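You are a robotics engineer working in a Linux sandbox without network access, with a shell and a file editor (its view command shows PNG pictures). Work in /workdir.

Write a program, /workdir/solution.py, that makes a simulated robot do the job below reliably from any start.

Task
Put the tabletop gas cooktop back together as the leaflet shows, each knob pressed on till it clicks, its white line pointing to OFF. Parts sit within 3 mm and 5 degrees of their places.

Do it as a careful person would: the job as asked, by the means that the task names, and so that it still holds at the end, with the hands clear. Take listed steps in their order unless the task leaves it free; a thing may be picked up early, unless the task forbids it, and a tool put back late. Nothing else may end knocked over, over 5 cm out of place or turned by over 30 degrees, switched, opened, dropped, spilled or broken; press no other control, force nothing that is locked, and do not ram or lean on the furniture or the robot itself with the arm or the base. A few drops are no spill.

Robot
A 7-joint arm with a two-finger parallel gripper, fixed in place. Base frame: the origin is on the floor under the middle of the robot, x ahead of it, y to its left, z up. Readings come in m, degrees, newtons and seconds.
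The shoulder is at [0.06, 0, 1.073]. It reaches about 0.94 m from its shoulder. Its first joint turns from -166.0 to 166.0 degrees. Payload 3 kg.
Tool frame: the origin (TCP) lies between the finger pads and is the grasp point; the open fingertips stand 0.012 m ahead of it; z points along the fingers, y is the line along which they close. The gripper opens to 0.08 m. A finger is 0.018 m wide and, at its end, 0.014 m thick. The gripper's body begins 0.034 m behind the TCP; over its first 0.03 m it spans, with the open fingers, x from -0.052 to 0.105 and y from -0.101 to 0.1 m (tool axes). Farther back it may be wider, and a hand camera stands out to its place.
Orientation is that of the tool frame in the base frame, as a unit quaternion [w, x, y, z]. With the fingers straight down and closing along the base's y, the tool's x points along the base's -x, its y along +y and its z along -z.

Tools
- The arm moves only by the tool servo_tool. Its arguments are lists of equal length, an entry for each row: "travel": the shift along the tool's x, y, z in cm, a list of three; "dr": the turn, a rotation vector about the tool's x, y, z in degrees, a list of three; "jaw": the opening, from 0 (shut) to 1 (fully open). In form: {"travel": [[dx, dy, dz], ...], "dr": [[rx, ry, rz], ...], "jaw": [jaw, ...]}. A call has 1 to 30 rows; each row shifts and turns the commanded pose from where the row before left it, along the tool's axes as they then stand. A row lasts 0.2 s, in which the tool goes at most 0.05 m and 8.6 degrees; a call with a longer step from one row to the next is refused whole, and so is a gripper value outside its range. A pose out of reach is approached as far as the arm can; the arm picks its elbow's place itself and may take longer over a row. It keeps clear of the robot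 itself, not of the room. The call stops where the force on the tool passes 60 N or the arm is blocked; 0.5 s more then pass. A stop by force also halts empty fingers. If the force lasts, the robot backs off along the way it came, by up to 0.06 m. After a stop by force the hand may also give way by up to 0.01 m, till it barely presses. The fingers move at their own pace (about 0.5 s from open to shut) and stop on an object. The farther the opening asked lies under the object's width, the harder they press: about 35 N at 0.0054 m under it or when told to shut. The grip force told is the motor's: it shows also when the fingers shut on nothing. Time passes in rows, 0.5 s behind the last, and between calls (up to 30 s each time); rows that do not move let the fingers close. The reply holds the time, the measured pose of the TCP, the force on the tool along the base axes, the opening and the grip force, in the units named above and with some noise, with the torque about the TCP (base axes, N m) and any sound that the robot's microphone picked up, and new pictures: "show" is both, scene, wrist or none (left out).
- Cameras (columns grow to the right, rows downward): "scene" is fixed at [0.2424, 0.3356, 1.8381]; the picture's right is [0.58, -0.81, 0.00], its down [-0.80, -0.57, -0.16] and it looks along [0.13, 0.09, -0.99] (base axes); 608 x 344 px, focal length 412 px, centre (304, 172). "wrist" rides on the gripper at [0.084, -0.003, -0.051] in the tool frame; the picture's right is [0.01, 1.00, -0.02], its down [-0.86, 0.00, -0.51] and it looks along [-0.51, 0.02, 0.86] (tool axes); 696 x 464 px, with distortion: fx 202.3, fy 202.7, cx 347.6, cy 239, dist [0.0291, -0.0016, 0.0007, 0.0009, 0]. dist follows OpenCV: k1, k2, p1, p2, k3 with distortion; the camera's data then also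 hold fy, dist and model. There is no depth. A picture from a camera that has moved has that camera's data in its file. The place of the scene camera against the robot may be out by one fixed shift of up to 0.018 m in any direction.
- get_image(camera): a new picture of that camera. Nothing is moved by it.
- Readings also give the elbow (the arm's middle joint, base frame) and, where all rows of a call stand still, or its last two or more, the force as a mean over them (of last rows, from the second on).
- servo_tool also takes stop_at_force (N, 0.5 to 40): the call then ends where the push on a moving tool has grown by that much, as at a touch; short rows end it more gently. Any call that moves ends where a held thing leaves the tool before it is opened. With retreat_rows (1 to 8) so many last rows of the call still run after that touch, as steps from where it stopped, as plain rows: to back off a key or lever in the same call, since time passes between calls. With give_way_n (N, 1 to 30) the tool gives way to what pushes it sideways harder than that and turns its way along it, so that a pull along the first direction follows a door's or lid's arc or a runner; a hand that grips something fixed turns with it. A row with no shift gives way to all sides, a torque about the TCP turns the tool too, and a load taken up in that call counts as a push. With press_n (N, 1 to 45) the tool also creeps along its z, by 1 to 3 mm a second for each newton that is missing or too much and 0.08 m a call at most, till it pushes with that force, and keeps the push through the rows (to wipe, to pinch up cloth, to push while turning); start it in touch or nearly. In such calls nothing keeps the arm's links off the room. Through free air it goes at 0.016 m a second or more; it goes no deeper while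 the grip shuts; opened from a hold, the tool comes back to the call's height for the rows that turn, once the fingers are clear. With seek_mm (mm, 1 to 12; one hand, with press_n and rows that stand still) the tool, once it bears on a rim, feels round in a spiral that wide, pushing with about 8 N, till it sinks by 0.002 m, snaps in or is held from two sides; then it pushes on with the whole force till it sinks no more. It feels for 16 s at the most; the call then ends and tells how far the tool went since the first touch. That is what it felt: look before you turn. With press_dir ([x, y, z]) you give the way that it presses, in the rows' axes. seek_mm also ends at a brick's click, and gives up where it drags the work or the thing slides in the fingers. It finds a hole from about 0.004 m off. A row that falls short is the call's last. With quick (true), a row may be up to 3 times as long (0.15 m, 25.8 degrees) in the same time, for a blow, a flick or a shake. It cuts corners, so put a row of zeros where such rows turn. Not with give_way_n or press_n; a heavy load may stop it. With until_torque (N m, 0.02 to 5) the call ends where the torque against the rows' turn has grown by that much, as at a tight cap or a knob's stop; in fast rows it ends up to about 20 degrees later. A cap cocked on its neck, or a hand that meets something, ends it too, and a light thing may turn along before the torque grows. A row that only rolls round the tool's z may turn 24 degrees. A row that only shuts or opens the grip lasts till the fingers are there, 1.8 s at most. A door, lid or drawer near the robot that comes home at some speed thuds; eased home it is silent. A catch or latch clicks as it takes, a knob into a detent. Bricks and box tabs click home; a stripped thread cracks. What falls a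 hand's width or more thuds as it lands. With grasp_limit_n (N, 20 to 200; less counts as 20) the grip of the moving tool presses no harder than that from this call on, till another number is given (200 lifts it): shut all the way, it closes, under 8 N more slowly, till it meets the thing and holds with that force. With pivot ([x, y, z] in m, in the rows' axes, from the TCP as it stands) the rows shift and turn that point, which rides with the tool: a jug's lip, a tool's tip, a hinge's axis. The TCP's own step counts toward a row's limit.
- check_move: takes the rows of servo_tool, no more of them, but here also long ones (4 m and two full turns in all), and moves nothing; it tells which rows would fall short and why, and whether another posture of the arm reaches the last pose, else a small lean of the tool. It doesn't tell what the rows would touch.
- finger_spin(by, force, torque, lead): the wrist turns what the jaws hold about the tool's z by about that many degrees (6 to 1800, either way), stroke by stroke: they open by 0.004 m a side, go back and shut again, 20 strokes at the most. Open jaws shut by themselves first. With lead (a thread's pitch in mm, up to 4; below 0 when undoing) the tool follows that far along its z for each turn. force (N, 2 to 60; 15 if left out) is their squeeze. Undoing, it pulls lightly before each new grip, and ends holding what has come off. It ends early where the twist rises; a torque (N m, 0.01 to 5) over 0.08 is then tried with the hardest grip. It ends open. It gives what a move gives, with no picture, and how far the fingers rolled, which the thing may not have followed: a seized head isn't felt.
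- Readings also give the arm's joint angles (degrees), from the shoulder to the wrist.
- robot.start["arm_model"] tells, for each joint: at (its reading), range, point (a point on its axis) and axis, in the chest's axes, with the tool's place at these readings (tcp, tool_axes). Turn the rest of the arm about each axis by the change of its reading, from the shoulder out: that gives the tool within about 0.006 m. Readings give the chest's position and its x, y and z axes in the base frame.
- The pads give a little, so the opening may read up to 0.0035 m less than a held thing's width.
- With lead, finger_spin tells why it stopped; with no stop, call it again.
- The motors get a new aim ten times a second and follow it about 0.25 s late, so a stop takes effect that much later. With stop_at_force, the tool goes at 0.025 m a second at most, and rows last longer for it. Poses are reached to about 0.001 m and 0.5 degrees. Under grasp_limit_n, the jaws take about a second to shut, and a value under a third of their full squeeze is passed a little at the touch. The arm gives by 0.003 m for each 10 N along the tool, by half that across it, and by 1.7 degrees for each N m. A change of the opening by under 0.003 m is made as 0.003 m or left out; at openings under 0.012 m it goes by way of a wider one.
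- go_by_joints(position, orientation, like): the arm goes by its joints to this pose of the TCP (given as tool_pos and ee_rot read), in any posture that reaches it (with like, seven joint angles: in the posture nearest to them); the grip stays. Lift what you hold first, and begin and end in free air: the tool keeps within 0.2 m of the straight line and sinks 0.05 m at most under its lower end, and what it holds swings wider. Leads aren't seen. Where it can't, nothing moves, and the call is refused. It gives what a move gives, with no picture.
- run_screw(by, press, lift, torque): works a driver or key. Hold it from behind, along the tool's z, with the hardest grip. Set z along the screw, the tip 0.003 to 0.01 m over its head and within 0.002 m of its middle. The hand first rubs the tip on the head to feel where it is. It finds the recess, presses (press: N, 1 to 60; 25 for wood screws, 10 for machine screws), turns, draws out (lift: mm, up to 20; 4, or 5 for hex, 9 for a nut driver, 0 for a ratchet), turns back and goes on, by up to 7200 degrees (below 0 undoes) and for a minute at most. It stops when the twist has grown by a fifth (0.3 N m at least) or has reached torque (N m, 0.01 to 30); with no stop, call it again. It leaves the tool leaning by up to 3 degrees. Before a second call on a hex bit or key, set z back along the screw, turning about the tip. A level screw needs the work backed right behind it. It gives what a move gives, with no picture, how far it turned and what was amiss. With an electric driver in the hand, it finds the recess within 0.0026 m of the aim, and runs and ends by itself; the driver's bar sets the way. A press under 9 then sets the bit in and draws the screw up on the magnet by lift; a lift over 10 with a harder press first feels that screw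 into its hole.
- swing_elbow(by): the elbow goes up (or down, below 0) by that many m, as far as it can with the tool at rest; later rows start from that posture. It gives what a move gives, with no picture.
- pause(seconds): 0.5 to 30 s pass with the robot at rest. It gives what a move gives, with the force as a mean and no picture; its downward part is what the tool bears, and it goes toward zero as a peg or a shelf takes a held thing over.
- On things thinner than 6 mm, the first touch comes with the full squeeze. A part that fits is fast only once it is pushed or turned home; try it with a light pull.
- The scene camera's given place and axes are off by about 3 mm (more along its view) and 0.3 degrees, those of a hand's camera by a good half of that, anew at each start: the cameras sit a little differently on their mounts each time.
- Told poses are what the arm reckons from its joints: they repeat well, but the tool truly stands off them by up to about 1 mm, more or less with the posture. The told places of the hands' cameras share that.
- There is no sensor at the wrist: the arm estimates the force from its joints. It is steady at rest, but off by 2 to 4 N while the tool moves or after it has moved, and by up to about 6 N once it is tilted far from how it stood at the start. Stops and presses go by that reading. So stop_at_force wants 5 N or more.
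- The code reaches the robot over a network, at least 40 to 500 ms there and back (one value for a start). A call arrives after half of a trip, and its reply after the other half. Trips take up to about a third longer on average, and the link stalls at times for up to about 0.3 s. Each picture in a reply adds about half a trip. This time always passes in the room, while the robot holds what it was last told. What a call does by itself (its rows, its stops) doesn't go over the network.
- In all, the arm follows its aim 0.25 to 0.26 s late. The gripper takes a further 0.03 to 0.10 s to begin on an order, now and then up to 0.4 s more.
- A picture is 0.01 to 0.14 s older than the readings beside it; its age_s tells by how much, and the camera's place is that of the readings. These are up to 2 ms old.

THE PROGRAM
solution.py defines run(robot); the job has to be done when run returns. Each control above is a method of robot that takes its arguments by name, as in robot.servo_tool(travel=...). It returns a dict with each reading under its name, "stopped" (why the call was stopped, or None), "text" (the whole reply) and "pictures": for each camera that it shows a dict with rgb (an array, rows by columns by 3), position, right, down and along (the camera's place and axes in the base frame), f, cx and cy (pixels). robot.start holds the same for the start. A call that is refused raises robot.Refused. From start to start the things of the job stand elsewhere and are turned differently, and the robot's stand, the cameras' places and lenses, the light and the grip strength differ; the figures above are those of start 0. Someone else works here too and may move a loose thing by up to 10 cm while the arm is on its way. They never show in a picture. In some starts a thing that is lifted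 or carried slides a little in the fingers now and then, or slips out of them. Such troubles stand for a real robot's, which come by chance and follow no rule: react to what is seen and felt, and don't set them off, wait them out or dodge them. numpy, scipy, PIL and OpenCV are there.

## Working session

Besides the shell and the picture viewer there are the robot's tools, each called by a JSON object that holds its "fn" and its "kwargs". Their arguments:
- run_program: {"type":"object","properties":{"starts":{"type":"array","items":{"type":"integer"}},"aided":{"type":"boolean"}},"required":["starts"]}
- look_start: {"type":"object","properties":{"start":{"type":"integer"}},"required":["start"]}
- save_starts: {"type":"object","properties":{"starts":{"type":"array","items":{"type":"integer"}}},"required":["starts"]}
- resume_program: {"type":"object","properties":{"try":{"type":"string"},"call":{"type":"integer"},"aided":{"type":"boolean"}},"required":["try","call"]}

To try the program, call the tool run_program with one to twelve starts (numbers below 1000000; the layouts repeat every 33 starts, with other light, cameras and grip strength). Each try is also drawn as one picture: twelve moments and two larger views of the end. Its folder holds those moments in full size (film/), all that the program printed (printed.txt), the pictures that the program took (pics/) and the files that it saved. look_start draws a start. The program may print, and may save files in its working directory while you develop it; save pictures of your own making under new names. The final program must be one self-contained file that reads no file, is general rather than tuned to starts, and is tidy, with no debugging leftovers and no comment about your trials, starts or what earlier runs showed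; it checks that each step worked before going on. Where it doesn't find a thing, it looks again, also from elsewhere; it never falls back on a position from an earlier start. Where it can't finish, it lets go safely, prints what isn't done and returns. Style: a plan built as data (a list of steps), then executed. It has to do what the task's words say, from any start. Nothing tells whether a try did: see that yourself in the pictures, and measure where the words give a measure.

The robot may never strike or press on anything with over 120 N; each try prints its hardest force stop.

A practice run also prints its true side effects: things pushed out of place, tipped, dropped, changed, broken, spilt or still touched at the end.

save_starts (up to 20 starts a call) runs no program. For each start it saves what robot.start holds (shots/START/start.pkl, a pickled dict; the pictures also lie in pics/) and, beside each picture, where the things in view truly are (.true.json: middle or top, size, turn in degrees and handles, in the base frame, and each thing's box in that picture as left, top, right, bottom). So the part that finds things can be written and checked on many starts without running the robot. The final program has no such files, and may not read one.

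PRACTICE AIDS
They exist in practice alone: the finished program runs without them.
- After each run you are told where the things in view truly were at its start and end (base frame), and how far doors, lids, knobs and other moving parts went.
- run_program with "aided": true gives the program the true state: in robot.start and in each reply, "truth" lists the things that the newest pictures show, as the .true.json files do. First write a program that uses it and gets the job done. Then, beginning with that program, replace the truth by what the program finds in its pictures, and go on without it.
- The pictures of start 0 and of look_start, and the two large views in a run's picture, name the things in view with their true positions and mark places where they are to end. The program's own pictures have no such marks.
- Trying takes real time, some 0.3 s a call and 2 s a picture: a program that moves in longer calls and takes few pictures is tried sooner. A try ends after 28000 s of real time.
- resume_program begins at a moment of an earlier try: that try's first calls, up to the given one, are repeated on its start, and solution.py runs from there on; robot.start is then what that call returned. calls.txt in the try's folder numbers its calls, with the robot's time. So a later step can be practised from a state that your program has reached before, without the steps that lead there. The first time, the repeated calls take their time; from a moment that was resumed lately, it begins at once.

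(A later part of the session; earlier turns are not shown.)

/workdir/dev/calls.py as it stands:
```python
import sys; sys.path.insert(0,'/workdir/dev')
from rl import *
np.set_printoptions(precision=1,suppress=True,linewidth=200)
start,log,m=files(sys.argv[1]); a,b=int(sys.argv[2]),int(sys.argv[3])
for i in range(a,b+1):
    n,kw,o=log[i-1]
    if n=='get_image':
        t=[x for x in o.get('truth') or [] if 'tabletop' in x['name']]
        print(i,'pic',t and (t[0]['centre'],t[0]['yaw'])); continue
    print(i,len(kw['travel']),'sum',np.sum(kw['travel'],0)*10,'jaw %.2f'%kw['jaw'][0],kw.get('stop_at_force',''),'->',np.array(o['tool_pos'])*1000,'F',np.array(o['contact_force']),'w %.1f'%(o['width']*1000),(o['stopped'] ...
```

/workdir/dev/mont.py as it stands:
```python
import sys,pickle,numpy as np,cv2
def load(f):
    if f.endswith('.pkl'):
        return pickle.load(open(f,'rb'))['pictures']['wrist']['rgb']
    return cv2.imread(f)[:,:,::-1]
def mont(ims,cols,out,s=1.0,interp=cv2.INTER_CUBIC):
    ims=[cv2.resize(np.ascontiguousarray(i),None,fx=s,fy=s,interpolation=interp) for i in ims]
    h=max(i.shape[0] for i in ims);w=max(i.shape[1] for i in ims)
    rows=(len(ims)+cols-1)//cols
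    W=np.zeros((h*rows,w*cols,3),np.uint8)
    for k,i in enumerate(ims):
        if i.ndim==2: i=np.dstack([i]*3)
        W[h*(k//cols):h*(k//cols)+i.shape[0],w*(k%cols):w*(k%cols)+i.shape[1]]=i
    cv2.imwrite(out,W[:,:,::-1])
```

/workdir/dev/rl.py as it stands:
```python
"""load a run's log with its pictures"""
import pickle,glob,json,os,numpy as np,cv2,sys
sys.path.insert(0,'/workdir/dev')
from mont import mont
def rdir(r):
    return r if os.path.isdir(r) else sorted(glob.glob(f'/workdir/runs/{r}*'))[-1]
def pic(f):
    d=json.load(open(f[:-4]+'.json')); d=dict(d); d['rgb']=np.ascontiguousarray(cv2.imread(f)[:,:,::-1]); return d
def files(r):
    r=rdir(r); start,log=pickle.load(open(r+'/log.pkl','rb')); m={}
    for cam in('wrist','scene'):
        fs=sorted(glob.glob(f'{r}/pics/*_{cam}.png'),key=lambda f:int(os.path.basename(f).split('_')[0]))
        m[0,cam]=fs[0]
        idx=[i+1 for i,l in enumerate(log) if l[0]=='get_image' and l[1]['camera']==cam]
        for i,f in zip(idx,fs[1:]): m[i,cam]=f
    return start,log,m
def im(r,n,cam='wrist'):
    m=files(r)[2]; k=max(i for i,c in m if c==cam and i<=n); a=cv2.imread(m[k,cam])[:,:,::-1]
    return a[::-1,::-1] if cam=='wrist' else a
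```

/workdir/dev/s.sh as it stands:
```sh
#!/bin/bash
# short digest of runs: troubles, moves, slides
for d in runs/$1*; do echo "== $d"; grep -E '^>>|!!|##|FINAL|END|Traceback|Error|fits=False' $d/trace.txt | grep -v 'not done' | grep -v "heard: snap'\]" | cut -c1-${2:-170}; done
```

{"fn": "run_program", "kwargs": {"starts": [1,3,4,5,6,7,9,10,11], "aided": true}}

```text
start 1: the program ran to its end; ended at 539 s after 349 calls; force stops 0; side effects: none; picture: runs/010_start1/film.png
truly, at the start (base frame, m): large drip bowl middle [0.574, 0.509, 0.76], turned -80.0 degrees; large burner head middle [0.523, 0.333, 0.761], turned -12.0 degrees; large burner cap middle [0.605, 0.126, 0.758], turned -26.0 degrees; large pan support middle [0.747, 0.549, 0.777], turned -80.0 degrees; small drip bowl middle [0.682, -0.246, 0.76], turned -70.0 degrees; small burner head middle [0.602, 0.038, 0.761], turned 104.0 degrees; small burner cap middle [0.565, 0.252, 0.758], turned -114.0 degrees; small pan support middle [0.916, -0.176, 0.777], turned -124.0 degrees; cooktop knob middle [0.569, 0.624, 0.764], turned -72.0 degrees; cooktop knob middle [0.708, -0.149, 0.764], turned 111.0 degrees
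truly, at the end (base frame, m): large drip bowl middle [0.772, 0.331, 0.81], turned -83.0 degrees; large burner head middle [0.771, 0.33, 0.818], turned -18.0 degrees; large burner cap middle [0.771, 0.33, 0.829], turned -17.0 degrees; large pan support middle [0.773, 0.331, 0.827], turned -80.0 degrees; small drip bowl middle [0.809, 0.113, 0.81], turned -30.0 degrees; small burner head middle [0.808, 0.113, 0.818], turned 113.0 degrees; small burner cap middle [0.809, 0.114, 0.829], turned -134.0 degrees; small pan support middle [0.809, 0.114, 0.827], turned -170.0 degrees; cooktop knob middle [0.665, 0.251, 0.816], turned -80.0 degrees; cooktop knob middle [0.633, -0.104, 0.764], turned 70.0 degrees; tabletop gas cooktop middle [0.764, 0.222, 0.784], turned -80.0 degrees; cooktop board middle [0.718, 0.214, 0.747], turned -80.0 degrees; cooktop leaflet middle [1.036, 0.269, 0.875], turned -87.0 degrees
FINAL BAD 1.0/-0 0.7/-0 0.4/-0 0.6/-0 0.4/-1 0.8/-1 1.9/-0/y0 0.8/-0/y0 0.2/-1/y0 89.8/-1/y0 clicks 1
END cpu 32 calls 349 t 538 fmax 42

start 3: the program ran to its end; ended at 401 s after 282 calls; force stops 0; side effects: none; picture: runs/010_start3/film.png
truly, at the start (base frame, m): large drip bowl middle [0.089, 0.601, 0.751], turned -40.0 degrees; large burner head middle [0.348, 0.341, 0.752], turned -52.0 degrees; large burner cap middle [0.168, 0.465, 0.75], turned -36.0 degrees; large pan support middle [0.195, 0.743, 0.768], turned -40.0 degrees; small drip bowl middle [0.616, 0.217, 0.751], turned -142.0 degrees; small burner head middle [0.264, 0.403, 0.752], turned 36.0 degrees; small burner cap middle [0.406, 0.267, 0.75], turned 58.0 degrees; small pan support middle [0.71, 0.311, 0.768], turned 166.0 degrees; cooktop knob middle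 [-0.014, 0.697, 0.754], turned -130.0 degrees; cooktop knob middle [0.705, 0.157, 0.755], turned -132.0 degrees; tabletop gas cooktop middle [0.42, 0.505, 0.775], turned -40.0 degrees; cooktop board middle [0.39, 0.47, 0.738], turned -40.0 degrees
truly, at the end (base frame, m): large drip bowl middle [0.355, 0.593, 0.801], turned -65.0 degrees; large burner head middle [0.356, 0.592, 0.809], turned 43.0 degrees; large burner cap middle [0.355, 0.592, 0.821], turned -32.0 degrees; large pan support middle [0.355, 0.593, 0.818], turned -40.0 degrees; small drip bowl middle [0.526, 0.451, 0.801], turned -107.0 degrees; small burner head middle [0.525, 0.451, 0.809], turned 26.0 degrees; small burner cap middle [0.525, 0.452, 0.821], turned 63.0 degrees; small pan support middle [0.525, 0.451, 0.818], turned 140.0 degrees; cooktop knob middle [0.326, 0.463, 0.808], turned -40.0 degrees; cooktop knob middle [0.395, 0.406, 0.808], turned -39.0 degrees; tabletop gas cooktop middle [0.42, 0.505, 0.775], turned -40.0 degrees; cooktop board middle [0.39, 0.47, 0.738], turned -40.0 degrees; cooktop leaflet middle [0.521, 0.774, 0.867], turned -32.0 degrees
FINAL OK 1.3/-1 1.3/-1 0.5/-1 0.3/-1 0.6/-0 1.0/-0 1.3/-1/y-0 0.3/-1/y-0 0.4/-0/y-0 0.9/-0/y1 clicks 2
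END cpu 25 calls 282 t 401 fmax 42

start 4: the program ran to its end; ended at 407 s after 322 calls; force stops 0; side effects: none; picture: runs/010_start4/film.png
truly, at the start (base frame, m): large drip bowl middle [0.494, 0.497, 0.766], turned -79.0 degrees; large burner head middle [0.502, 0.313, 0.767], turned 23.0 degrees; large burner cap middle [0.526, 0.134, 0.764], turned -153.0 degrees; large pan support middle [0.666, 0.54, 0.783], turned -79.0 degrees; small drip bowl middle [0.595, -0.129, 0.766], turned 58.0 degrees; small burner head middle [0.538, 0.008, 0.767], turned 150.0 degrees; small burner cap middle [0.505, 0.219, 0.764], turned 60.0 degrees; small pan support middle [0.809, -0.205, 0.783], turned -158.0 degrees; cooktop knob middle [0.516, 0.621, 0.77], turned -11.0 degrees; cooktop knob middle [0.65, -0.267, 0.766], turned 101.0 degrees
truly, at the end (base frame, m): large drip bowl middle [0.695, 0.321, 0.816], turned -37.0 degrees; large burner head middle [0.696, 0.321, 0.824], turned 110.0 degrees; large burner cap middle [0.695, 0.321, 0.835], turned -141.0 degrees; large pan support middle [0.695, 0.322, 0.833], turned -79.0 degrees; small drip bowl middle [0.737, 0.104, 0.816], turned 83.0 degrees; small burner head middle [0.735, 0.105, 0.824], turned 161.0 degrees; small burner cap middle [0.735, 0.104, 0.835], turned 56.0 degrees; small pan support middle [0.738, 0.105, 0.833], turned -169.0 degrees; cooktop knob middle [0.59, 0.24, 0.822], turned -79.0 degrees; cooktop knob middle [0.558, -0.077, 0.77], turned 71.0 degrees; tabletop gas cooktop middle [0.689, 0.213, 0.79], turned -79.0 degrees; cooktop board middle [0.644, 0.205, 0.753], turned -79.0 degrees; cooktop leaflet middle [0.95, 0.248, 0.881], turned -78.0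 degrees
FINAL BAD 1.0/-1 2.1/-1 1.0/-1 2.8/-1 1.0/-1 3.3/-1 0.5/-1/y-0 1.0/-1/y-0 1.2/-1/y-0 89.9/-1/y-0 clicks 1
END cpu 27 calls 322 t 407 fmax 41

start 5: the program ran to its end; ended at 482 s after 275 calls; force stops 0; side effects: none; picture: runs/010_start5/film.png
truly, at the start (base frame, m): large drip bowl middle [0.329, 0.585, 0.754], turned -59.0 degrees; large burner head middle [0.506, 0.227, 0.755], turned -58.0 degrees; large burner cap middle [0.361, 0.427, 0.753], turned 162.0 degrees; large pan support middle [0.475, 0.685, 0.771], turned -59.0 degrees; small drip bowl middle [0.667, 0.018, 0.754], turned 124.0 degrees; small burner head middle [0.431, 0.377, 0.755], turned -4.0 degrees; small burner cap middle [0.543, 0.157, 0.753], turned 99.0 degrees; small pan support middle [0.861, 0.121, 0.771], turned 38.0 degrees; cooktop knob middle [0.263, 0.689, 0.758], turned -99.0 degrees; cooktop knob middle [0.791, 0.024, 0.758], turned -1.0 degrees
truly, at the end (base frame, m): large drip bowl middle [0.579, 0.491, 0.804], turned -88.0 degrees; large burner head middle [0.579, 0.491, 0.812], turned 31.0 degrees; large burner cap middle [0.579, 0.49, 0.824], turned 165.0 degrees; large pan support middle [0.579, 0.49, 0.821], turned -59.0 degrees; small drip bowl middle [0.692, 0.303, 0.804], turned 94.0 degrees; small burner head middle [0.692, 0.301, 0.812], turned -3.0 degrees; small burner cap middle [0.692, 0.3, 0.824], turned 100.0 degrees; small pan support middle [0.693, 0.302, 0.821], turned 31.0 degrees; cooktop knob middle [0.508, 0.378, 0.81], turned -59.0 degrees; cooktop knob middle [0.555, 0.301, 0.81], turned -59.0 degrees; tabletop gas cooktop middle [0.61, 0.387, 0.778], turned -59.0 degrees; cooktop board middle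 [0.571, 0.363, 0.741], turned -59.0 degrees; cooktop leaflet middle [0.885, 0.491, 0.87], turned -50.0 degrees
FINAL OK 1.1/-1 1.9/-1 1.1/-1 0.2/-1 0.5/-0 1.1/-0 0.5/-1/y0 1.2/-1/y0 0.9/-2/y0 0.2/-2/y0 clicks 2
END cpu 24 calls 275 t 482 fmax 49

start 6: the program ran to its end; ended at 385 s after 291 calls; force stops 0; side effects: none; picture: runs/010_start6/film.png
truly, at the start (base frame, m): large drip bowl middle [0.092, 0.695, 0.753], turned -35.0 degrees; large burner head middle [0.179, 0.575, 0.754], turned -66.0 degrees; large burner cap middle [0.359, 0.466, 0.752], turned -88.0 degrees; large pan support middle [0.185, 0.846, 0.77], turned -35.0 degrees; small drip bowl middle [0.668, 0.271, 0.753], turned 86.0 degrees; small burner head middle [0.304, 0.515, 0.754], turned 81.0 degrees; small burner cap middle [0.451, 0.371, 0.752], turned -24.0 degrees; small pan support middle [0.794, 0.486, 0.77], turned 47.0 degrees; cooktop knob middle [-0.025, 0.779, 0.755], turned -115.0 degrees; cooktop knob middle [0.637, 0.442, 0.757], turned 93.0 degrees
truly, at the end (base frame, m): large drip bowl middle [0.359, 0.709, 0.803], turned -101.0 degrees; large burner head middle [0.359, 0.71, 0.811], turned 19.0 degrees; large burner cap middle [0.358, 0.71, 0.823], turned -78.0 degrees; large pan support middle [0.359, 0.709, 0.82], turned -35.0 degrees; small drip bowl middle [0.539, 0.583, 0.803], turned 111.0 degrees; small burner head middle [0.538, 0.583, 0.811], turned 61.0 degrees; small burner cap middle [0.539, 0.583, 0.823], turned -14.0 degrees; small pan support middle [0.539, 0.583, 0.82], turned 55.0 degrees; cooktop knob middle [0.413, 0.527, 0.81], turned -35.0 degrees; cooktop knob middle [0.34, 0.578, 0.81], turned -35.0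 degrees; tabletop gas cooktop middle [0.429, 0.628, 0.777], turned -35.0 degrees; cooktop board middle [0.403, 0.59, 0.74], turned -35.0 degrees; cooktop leaflet middle [0.616, 0.855, 0.869], turned -46.0 degrees
FINAL OK 1.0/-1 0.7/-1 1.2/-1 0.4/-1 0.7/0 0.7/0 1.0/-1/y-0 0.7/-1/y-0 0.4/0/y-0 0.5/0/y-0 clicks 2
END cpu 28 calls 291 t 385 fmax 27

start 7: the program ran to its end; ended at 352 s after 266 calls; force stops 0; side effects: none; picture: runs/010_start7/film.png
truly, at the start (base frame, m): large drip bowl middle [0.274, 0.483, 0.759], turned -53.0 degrees; large burner head middle [0.329, 0.332, 0.76], turned -21.0 degrees; large burner cap middle [0.477, 0.139, 0.758], turned 57.0 degrees; large pan support middle [0.459, 0.67, 0.776], turned -55.0 degrees; small drip bowl middle [0.629, -0.009, 0.759], turned 142.0 degrees; small burner head middle [0.418, 0.222, 0.76], turned 76.0 degrees; small burner cap middle [0.52, 0.071, 0.758], turned -80.0 degrees; small pan support middle [0.767, 0.06, 0.776], turned 158.0 degrees; cooktop knob middle [0.263, 0.612, 0.763], turned 138.0 degrees; cooktop knob middle [0.818, -0.037, 0.763], turned -65.0 degrees; tabletop gas cooktop middle [0.573, 0.313, 0.783], turned -53.0 degrees; cooktop board middle [0.536, 0.285, 0.746], turned -53.0 degrees
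truly, at the end (base frame, m): large drip bowl middle [0.532, 0.412, 0.809], turned -31.0 degrees; large burner head middle [0.532, 0.413, 0.817], turned 61.0 degrees; large burner cap middle [0.532, 0.413, 0.829], turned 79.0 degrees; large pan support middle [0.532, 0.413, 0.826], turned 36.0 degrees; small drip bowl middle [0.662, 0.236, 0.809], turned 163.0 degrees; small burner head middle [0.662, 0.236, 0.817], turned 66.0 degrees; small burner cap middle [0.662, 0.235, 0.829], turned -88.0 degrees; small pan support middle [0.663, 0.236, 0.826], turned 126.0 degrees; cooktop knob middle [0.472, 0.294, 0.816], turned -54.0 degrees; cooktop knob middle [0.526, 0.222, 0.816], turned -54.0 degrees; tabletop gas cooktop middle [0.573, 0.313, 0.783], turned -53.0 degrees; cooktop board middle [0.536, 0.285, 0.746], turned -53.0 degrees
FINAL OK 2.2/-0 1.6/-0 1.9/-0 1.6/-1 1.9/0 1.8/0 1.9/-0/y-0 2.6/-0/y-0 1.7/0/y-0 2.2/0/y-0 clicks 2
END cpu 24 calls 266 t 352 fmax 49

start 9: the program ran to its end; ended at 428 s after 256 calls; force stops 0; side effects: none; picture: runs/010_start9/film.png
truly, at the start (base frame, m): large drip bowl middle [0.066, 0.577, 0.758], turned -40.0 degrees; large burner head middle [0.135, 0.446, 0.759], turned -113.0 degrees; large burner cap middle [0.321, 0.303, 0.757], turned 123.0 degrees; large pan support middle [0.171, 0.72, 0.775], turned -40.0 degrees; small drip bowl middle [0.603, 0.092, 0.758], turned 43.0 degrees; small burner head middle [0.411, 0.234, 0.759], turned 159.0 degrees; small burner cap middle [0.27, 0.349, 0.757], turned -153.0 degrees; small pan support middle [0.689, 0.355, 0.775], turned -77.0 degrees; cooktop knob middle [-0.008, 0.673, 0.762], turned 172.0 degrees; cooktop knob middle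 [0.621, 0.248, 0.762], turned 41.0 degrees
truly, at the end (base frame, m): large drip bowl middle [0.332, 0.57, 0.808], turned -65.0 degrees; large burner head middle [0.332, 0.57, 0.816], turned -123.0 degrees; large burner cap middle [0.332, 0.569, 0.828], turned 98.0 degrees; large pan support middle [0.332, 0.569, 0.825], turned -40.0 degrees; small drip bowl middle [0.502, 0.429, 0.808], turned 78.0 degrees; small burner head middle [0.501, 0.429, 0.816], turned 164.0 degrees; small burner cap middle [0.502, 0.429, 0.828], turned -163.0 degrees; small pan support middle [0.502, 0.43, 0.825], turned -129.0 degrees; cooktop knob middle [0.373, 0.383, 0.814], turned -39.0 degrees; cooktop knob middle [0.303, 0.441, 0.814], turned -39.0 degrees; tabletop gas cooktop middle [0.397, 0.483, 0.782], turned -40.0 degrees; cooktop board middle [0.367, 0.448, 0.745], turned -40.0 degrees
FINAL OK 0.8/0 1.0/0 0.8/0 0.4/0 0.2/1 1.0/1 0.2/0/y-0 1.7/0/y1 1.0/-0/y1 1.2/-0/y1 clicks 2
END cpu 22 calls 256 t 427 fmax 37

start 10: the program ran to its end; ended at 445 s after 241 calls; force stops 0; side effects: none; picture: runs/010_start10/film.png
truly, at the start (base frame, m): large drip bowl middle [0.371, 0.671, 0.763], turned -57.0 degrees; large burner head middle [0.527, 0.33, 0.764], turned -124.0 degrees; large burner cap middle [0.415, 0.516, 0.762], turned 3.0 degrees; large pan support middle [0.514, 0.776, 0.78], turned -57.0 degrees; small drip bowl middle [0.672, 0.158, 0.763], turned -55.0 degrees; small burner head middle [0.593, 0.28, 0.764], turned 4.0 degrees; small burner cap middle [0.466, 0.452, 0.762], turned -152.0 degrees; small pan support middle [0.911, 0.278, 0.78], turned -155.0 degrees; cooktop knob middle [0.285, 0.751, 0.767], turned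 137.0 degrees; cooktop knob middle [0.755, 0.256, 0.767], turned 89.0 degrees
truly, at the end (base frame, m): large drip bowl middle [0.623, 0.584, 0.813], turned -53.0 degrees; large burner head middle [0.622, 0.585, 0.821], turned -106.0 degrees; large burner cap middle [0.623, 0.585, 0.833], turned -9.0 degrees; large pan support middle [0.624, 0.585, 0.83], turned -57.0 degrees; small drip bowl middle [0.742, 0.4, 0.813], turned -37.0 degrees; small burner head middle [0.742, 0.4, 0.821], turned 7.0 degrees; small burner cap middle [0.743, 0.399, 0.833], turned -164.0 degrees; small pan support middle [0.743, 0.4, 0.83], turned -147.0 degrees; cooktop knob middle [0.285, 0.751, 0.767], turned 137.0 degrees; cooktop knob middle [0.755, 0.256, 0.767], turned 89.0 degrees; tabletop gas cooktop middle [0.658, 0.483, 0.787], turned -57.0 degrees; cooktop board middle [0.62, 0.458, 0.75], turned -57.0 degrees
FINAL BAD 1.1/0 0.3/0 0.8/0 0.3/0 0.2/1 1.6/1 1.2/0/y0 1.3/0/y0 292.8/-52/y146 204.9/-52/y146 clicks 0
END cpu 26 calls 241 t 443 fmax 5

start 11: the program ran to its end; ended at 403 s after 268 calls; force stops 0; side effects: none; picture: runs/010_start11/film.png
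truly, at the start (base frame, m): large drip bowl middle [0.476, 0.475, 0.762], turned -79.0 degrees; large burner head middle [0.482, 0.117, 0.763], turned -156.0 degrees; large burner cap middle [0.453, 0.327, 0.761], turned -27.0 degrees; large pan support middle [0.648, 0.518, 0.779], turned -79.0 degrees; small drip bowl middle [0.551, -0.161, 0.762], turned -110.0 degrees; small burner head middle [0.533, -0.008, 0.763], turned 71.0 degrees; small burner cap middle [0.48, 0.231, 0.761], turned 46.0 degrees; small pan support middle [0.82, -0.136, 0.779], turned 124.0 degrees; cooktop knob middle [0.506, 0.592, 0.766], turned -82.0 degrees; cooktop knob middle [0.61, -0.271, 0.766], turned 168.0 degrees; tabletop gas cooktop middle [0.67, 0.192, 0.786], turned -79.0 degrees; cooktop board middle [0.625, 0.183, 0.749], turned -79.0 degrees
truly, at the end (base frame, m): large drip bowl middle [0.677, 0.299, 0.812], turned -113.0 degrees; large burner head middle [0.677, 0.299, 0.82], turned -32.0 degrees; large burner cap middle [0.677, 0.299, 0.832], turned -31.0 degrees; large pan support middle [0.677, 0.299, 0.829], turned -79.0 degrees; small drip bowl middle [0.719, 0.084, 0.812], turned -85.0 degrees; small burner head middle [0.718, 0.084, 0.82], turned 67.0 degrees; small burner cap middle [0.718, 0.083, 0.832], turned 44.0 degrees; small pan support middle [0.72, 0.082, 0.829], turned 101.0 degrees; cooktop knob middle [0.572, 0.219, 0.818], turned -79.0 degrees; cooktop knob middle [0.589, 0.13, 0.818], turned -80.0 degrees; tabletop gas cooktop middle [0.671, 0.192, 0.786], turned -79.0 degrees; cooktop board middle [0.625, 0.183, 0.749], turned -79.0 degrees; cooktop leaflet middle [0.958, 0.217, 0.878], turned -87.0 degrees
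FINAL BAD 0.4/-0 2.6/-0 0.4/-0 1.9/-0 0.4/1 1.3/1 0.4/-0/y0 3.3/-0/y0 0.8/-1/y0 1.0/-1/y-1 clicks 2
END cpu 24 calls 268 t 402 fmax 40
```

```bash
cd /workdir && dev/s.sh 010 150
```

```text
== runs/010_start1
>> [182] large pan support: it doesn't sit in its place
  [277 t=437 cpu=0.2] check_hold w=12.4 score 0.85 d=[-1.7 -0.1  1. ] r=[ 0.1 -4.9 -1. ] ERR [-1.5  0.3 -0.6] tilt 4.8/0 dyaw 0.5 at [ 44.1 -89.8  20.
>> [281] right knob: it didn't slip onto its stem
>> [289] right knob: it didn't slip onto its stem
>> [297] right knob: it didn't slip onto its stem
>> [305] right knob: it didn't slip onto its stem
>> [313] right knob: it didn't slip onto its stem
>> [321] right knob: it didn't slip onto its stem
>> [329] right knob: it didn't slip onto its stem
>> [337] right knob: it didn't slip onto its stem
  [342 t=526 cpu=0.0] check_hold w=12.4 score 0.95 d=[ 1.4 -0.1 -0.8] r=[0.3 5.  0.4] ERR [ 0.4 -0.1 -0.5] tilt 4.9/5 dyaw 0.3 at [ 299.3 -180.3  -23.
FINAL BAD 1.0/-0 0.7/-0 0.4/-0 0.6/-0 0.4/-1 0.8/-1 1.9/-0/y0 0.8/-0/y0 0.2/-1/y0 89.8/-1/y0 clicks 1
END cpu 32 calls 349 t 538 fmax 42
== runs/010_start10
      [151] !!MOVED large pan support [0.514, 0.776, 0.78] 0 -> [0.448, 0.804, 0.78] 0
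>> [152] large pan support: it has been moved
  [208 t=384 cpu=0.2] choose_grasp w=32 cost 3.0 fits=False at [-1.   0.  24.4] twist 68 tilt 20 slack 80
  [216 t=398 cpu=0.1] check_hold w=31.0 score 0.75 d=[ 7.6 -2.  -7.6] r=[ 1.3 51.9 -3.7] ERR [ 0.3  0.3 -1.2] tilt 52.2/0 dyaw 2.4 at [251.6 -42.2 -21
>> [216] left knob: there is no room to set it down
>> [218] left knob: it can't be fitted as it is held
>> [220] left knob: it can't be fitted as it is held
>> [222] left knob: it can't be fitted as it is held
>> [223] left knob: it can't be fitted as it is held
>> [224] left knob: it can't be fitted as it is held
>> [225] left knob: it can't be fitted as it is held
>> [226] left knob: it can't be fitted as it is held
>> [227] setting down: there is no room to set it down
>> [228] setting down: there is no room to set it down
>> [229] setting down: there is no room to set it down
>> [230] setting down: there is no room to set it down
>> [231] setting down: there is no room to set it down
>> [232] setting down: there is no room to set it down
>> [233] setting down: there is no room to set it down
>> [234] setting down: there is no room to set it down
FINAL BAD 1.1/0 0.3/0 0.8/0 0.3/0 0.2/1 1.6/1 1.2/0/y0 1.3/0/y0 292.8/-52/y146 204.9/-52/y146 clicks 0
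END cpu 26 calls 241 t 443 fmax 5
== runs/010_start11
  [31 t=65 cpu=0.1] check_hold w=3.3 score 0.83 d=[-2.   0.8 -1.2] r=[-0.  -0.3 -0.2] ERR [ 0.3 -0.3  0.2] tilt 0.2/0 at [-316.4 -134.4  -25. ] yaw 80
      [73] !!MOVED large burner head [0.482, 0.117, 0.763] 0 -> [0.502, 0.166, 0.763] 0
      [74] !!MOVED large burner head [0.502, 0.166, 0.763] 0 -> [0.498, 0.167, 0.77] 35
>> [74] large burner head: the fingers met something on the way down
      [75] !!MOVED large burner head [0.498, 0.167, 0.77] 35 -> [0.503, 0.168, 0.763] 0
  [153 t=241 cpu=0.0] check_hold w=42.2 score 0.97 d=[-0.1  0.   2.8] r=[ 0.1  0.1 -0. ] ERR [ 0.   0.2 -0.1] tilt 0.3/0 at [114.5  30.4  47.6] yaw 75
  [174 t=268 cpu=0.3] check_hold w=6.7 score 0.77 d=[ 2.3 -0.1  2. ] r=[-0.   2.2  0.1] ERR [-0.3 -0.9 -0.1] tilt 2.3/3 dyaw 0.2 at [-103.6   28.3   3
FINAL BAD 0.4/-0 2.6/-0 0.4/-0 1.9/-0 0.4/1 1.3/1 0.4/-0/y0 3.3/-0/y0 0.8/-1/y0 1.0/-1/y-1 clicks 2
END cpu 24 calls 268 t 402 fmax 40
== runs/010_start3
      [53] ## servo_tool {} ['stopped in row 4: the held thing left the tool; the commanded pose is now the measured one'] [0.4, -1.2, -0.6] 0.0
>> [53] small drip bowl: the arm was stopped: stopped in row 4: the held thing left the tool; the commanded pose is now the measured one
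      [131] ## servo_tool {} ['stopped in row 3: the held thing left the tool; the commanded pose is now the measured one'] [-1.8, -0.7, 0.7] 0.0
>> [131] large burner cap: the arm was stopped: stopped in row 3: the held thing left the tool; the commanded pose is now the measured one
  [187 t=269 cpu=0.1] check_hold w=6.8 score 0.92 d=[3.3 0.2 3.1] r=[-0.2  3.8  0. ] ERR [0.6 0.2 0.7] tilt 3.8/4 dyaw 0.3 at [-102.7   27.6   36.7] y
FINAL OK 1.3/-1 1.3/-1 0.5/-1 0.3/-1 0.6/-0 1.0/-0 1.3/-1/y-0 0.3/-1/y-0 0.4/-0/y-0 0.9/-0/y1 clicks 2
END cpu 25 calls 282 t 401 fmax 42
== runs/010_start4
  [252 t=329 cpu=0.1] check_hold w=12.2 score 0.86 d=[-1.5  0.1  0.8] r=[-0.  -5.   0.2] ERR [-0.1  0.3 -1.5] tilt 4.5/1 dyaw -0.2 at [ 44.7 -89.5  18
>> [254] right knob: it didn't slip onto its stem
>> [262] right knob: it didn't slip onto its stem
>> [270] right knob: it didn't slip onto its stem
>> [278] right knob: it didn't slip onto its stem
>> [286] right knob: it didn't slip onto its stem
>> [294] right knob: it didn't slip onto its stem
>> [302] right knob: it didn't slip onto its stem
>> [310] right knob: it didn't slip onto its stem
FINAL BAD 1.0/-1 2.1/-1 1.0/-1 2.8/-1 1.0/-1 3.3/-1 0.5/-1/y-0 1.0/-1/y-0 1.2/-1/y-0 89.9/-1/y-0 clicks 1
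END cpu 27 calls 322 t 407 fmax 41
== runs/010_start5
      [118] ## servo_tool {} ['stopped in row 3: the held thing left the tool; the commanded pose is now the measured one'] [-1.1, 0.8, 0.6] 0.0
>> [118] large burner cap: the arm was stopped: stopped in row 3: the held thing left the tool; the commanded pose is now the measured one
      [191] ## servo_tool {} ['stopped in row 4: the held thing left the tool; the commanded pose is now the measured one'] [-1.1, 0.1, 0.6] 0.0
>> [191] small pan support: the arm was stopped: stopped in row 4: the held thing left the tool; the commanded pose is now the measured one
FINAL OK 1.1/-1 1.9/-1 1.1/-1 0.2/-1 0.5/-0 1.1/-0 0.5/-1/y0 1.2/-1/y0 0.9/-2/y0 0.2/-2/y0 clicks 2
END cpu 24 calls 275 t 482 fmax 49
== runs/010_start6
      [25] !!MOVED large drip bowl [0.092, 0.695, 0.753] 0 -> [0.113, 0.673, 0.753] 0
>> [26] large drip bowl: it has been moved
>> [219] left knob: it didn't slip onto its stem
  [243 t=322 cpu=0.1] choose_grasp w=13 cost 3.8 fits=False at [ 0.   1.5 27.4] twist 58 tilt 9 slack 17
>> [258] right knob: it had to be set down for a better grasp
  [275 t=364 cpu=0.1] check_hold w=12.2 score 0.74 d=[ 1.6 -1.1 -0.8] r=[ 2.5  1.7 -0.2] ERR [-0.5  0.3 -0.4] tilt 3.1/0 dyaw 0.3 at [ 43.6 -86.1  19.
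FINAL OK 1.0/-1 0.7/-1 1.2/-1 0.4/-1 0.7/0 0.7/0 1.0/-1/y-0 0.7/-1/y-0 0.4/0/y-0 0.5/0/y-0 clicks 2
END cpu 28 calls 291 t 385 fmax 27
== runs/010_start7
      [145] !!MOVED small burner head [0.662, 0.236, 0.817] 0 -> [0.662, 0.235, 0.819] 4
      [148] !!MOVED small burner head [0.662, 0.235, 0.819] 4 -> [0.662, 0.235, 0.818] 0
  [218 t=297 cpu=0.2] check_hold w=11.8 score 0.92 d=[0.7 0.  8. ] r=[-0.   0.8  0.1] ERR [-1.3  1.1  0.5] tilt 1.0/1 dyaw 0.3 at [-44.9 -89.4  28.9] 
  [220 t=299 cpu=0.0] check_hold w=11.8 score 0.90 d=[-0.9  0.   0.5] r=[-0.3 -4.2 -0.4] ERR [-1.2  1.   0.5] tilt 4.1/0 dyaw 0.6 at [-44.7 -88.2  20.
FINAL OK 2.2/-0 1.6/-0 1.9/-0 1.6/-1 1.9/0 1.8/0 1.9/-0/y-0 2.6/-0/y-0 1.7/0/y-0 2.2/0/y-0 clicks 2
END cpu 24 calls 266 t 352 fmax 49
== runs/010_start9
>> [209] left knob: it didn't slip onto its stem
  [243 t=408 cpu=0.0] check_hold w=12.0 score 0.78 d=[-0.8  0.   0.3] r=[-0.2 -4.1  0.6] ERR [-0.1  0.1  0.7] tilt 4.2/0 dyaw -0.5 at [ 45.3 -87.4  19
FINAL OK 0.8/0 1.0/0 0.8/0 0.4/0 0.2/1 1.0/1 0.2/0/y-0 1.7/0/y1 1.0/-0/y1 1.2/-0/y1 clicks 2
END cpu 22 calls 256 t 427 fmax 37
```

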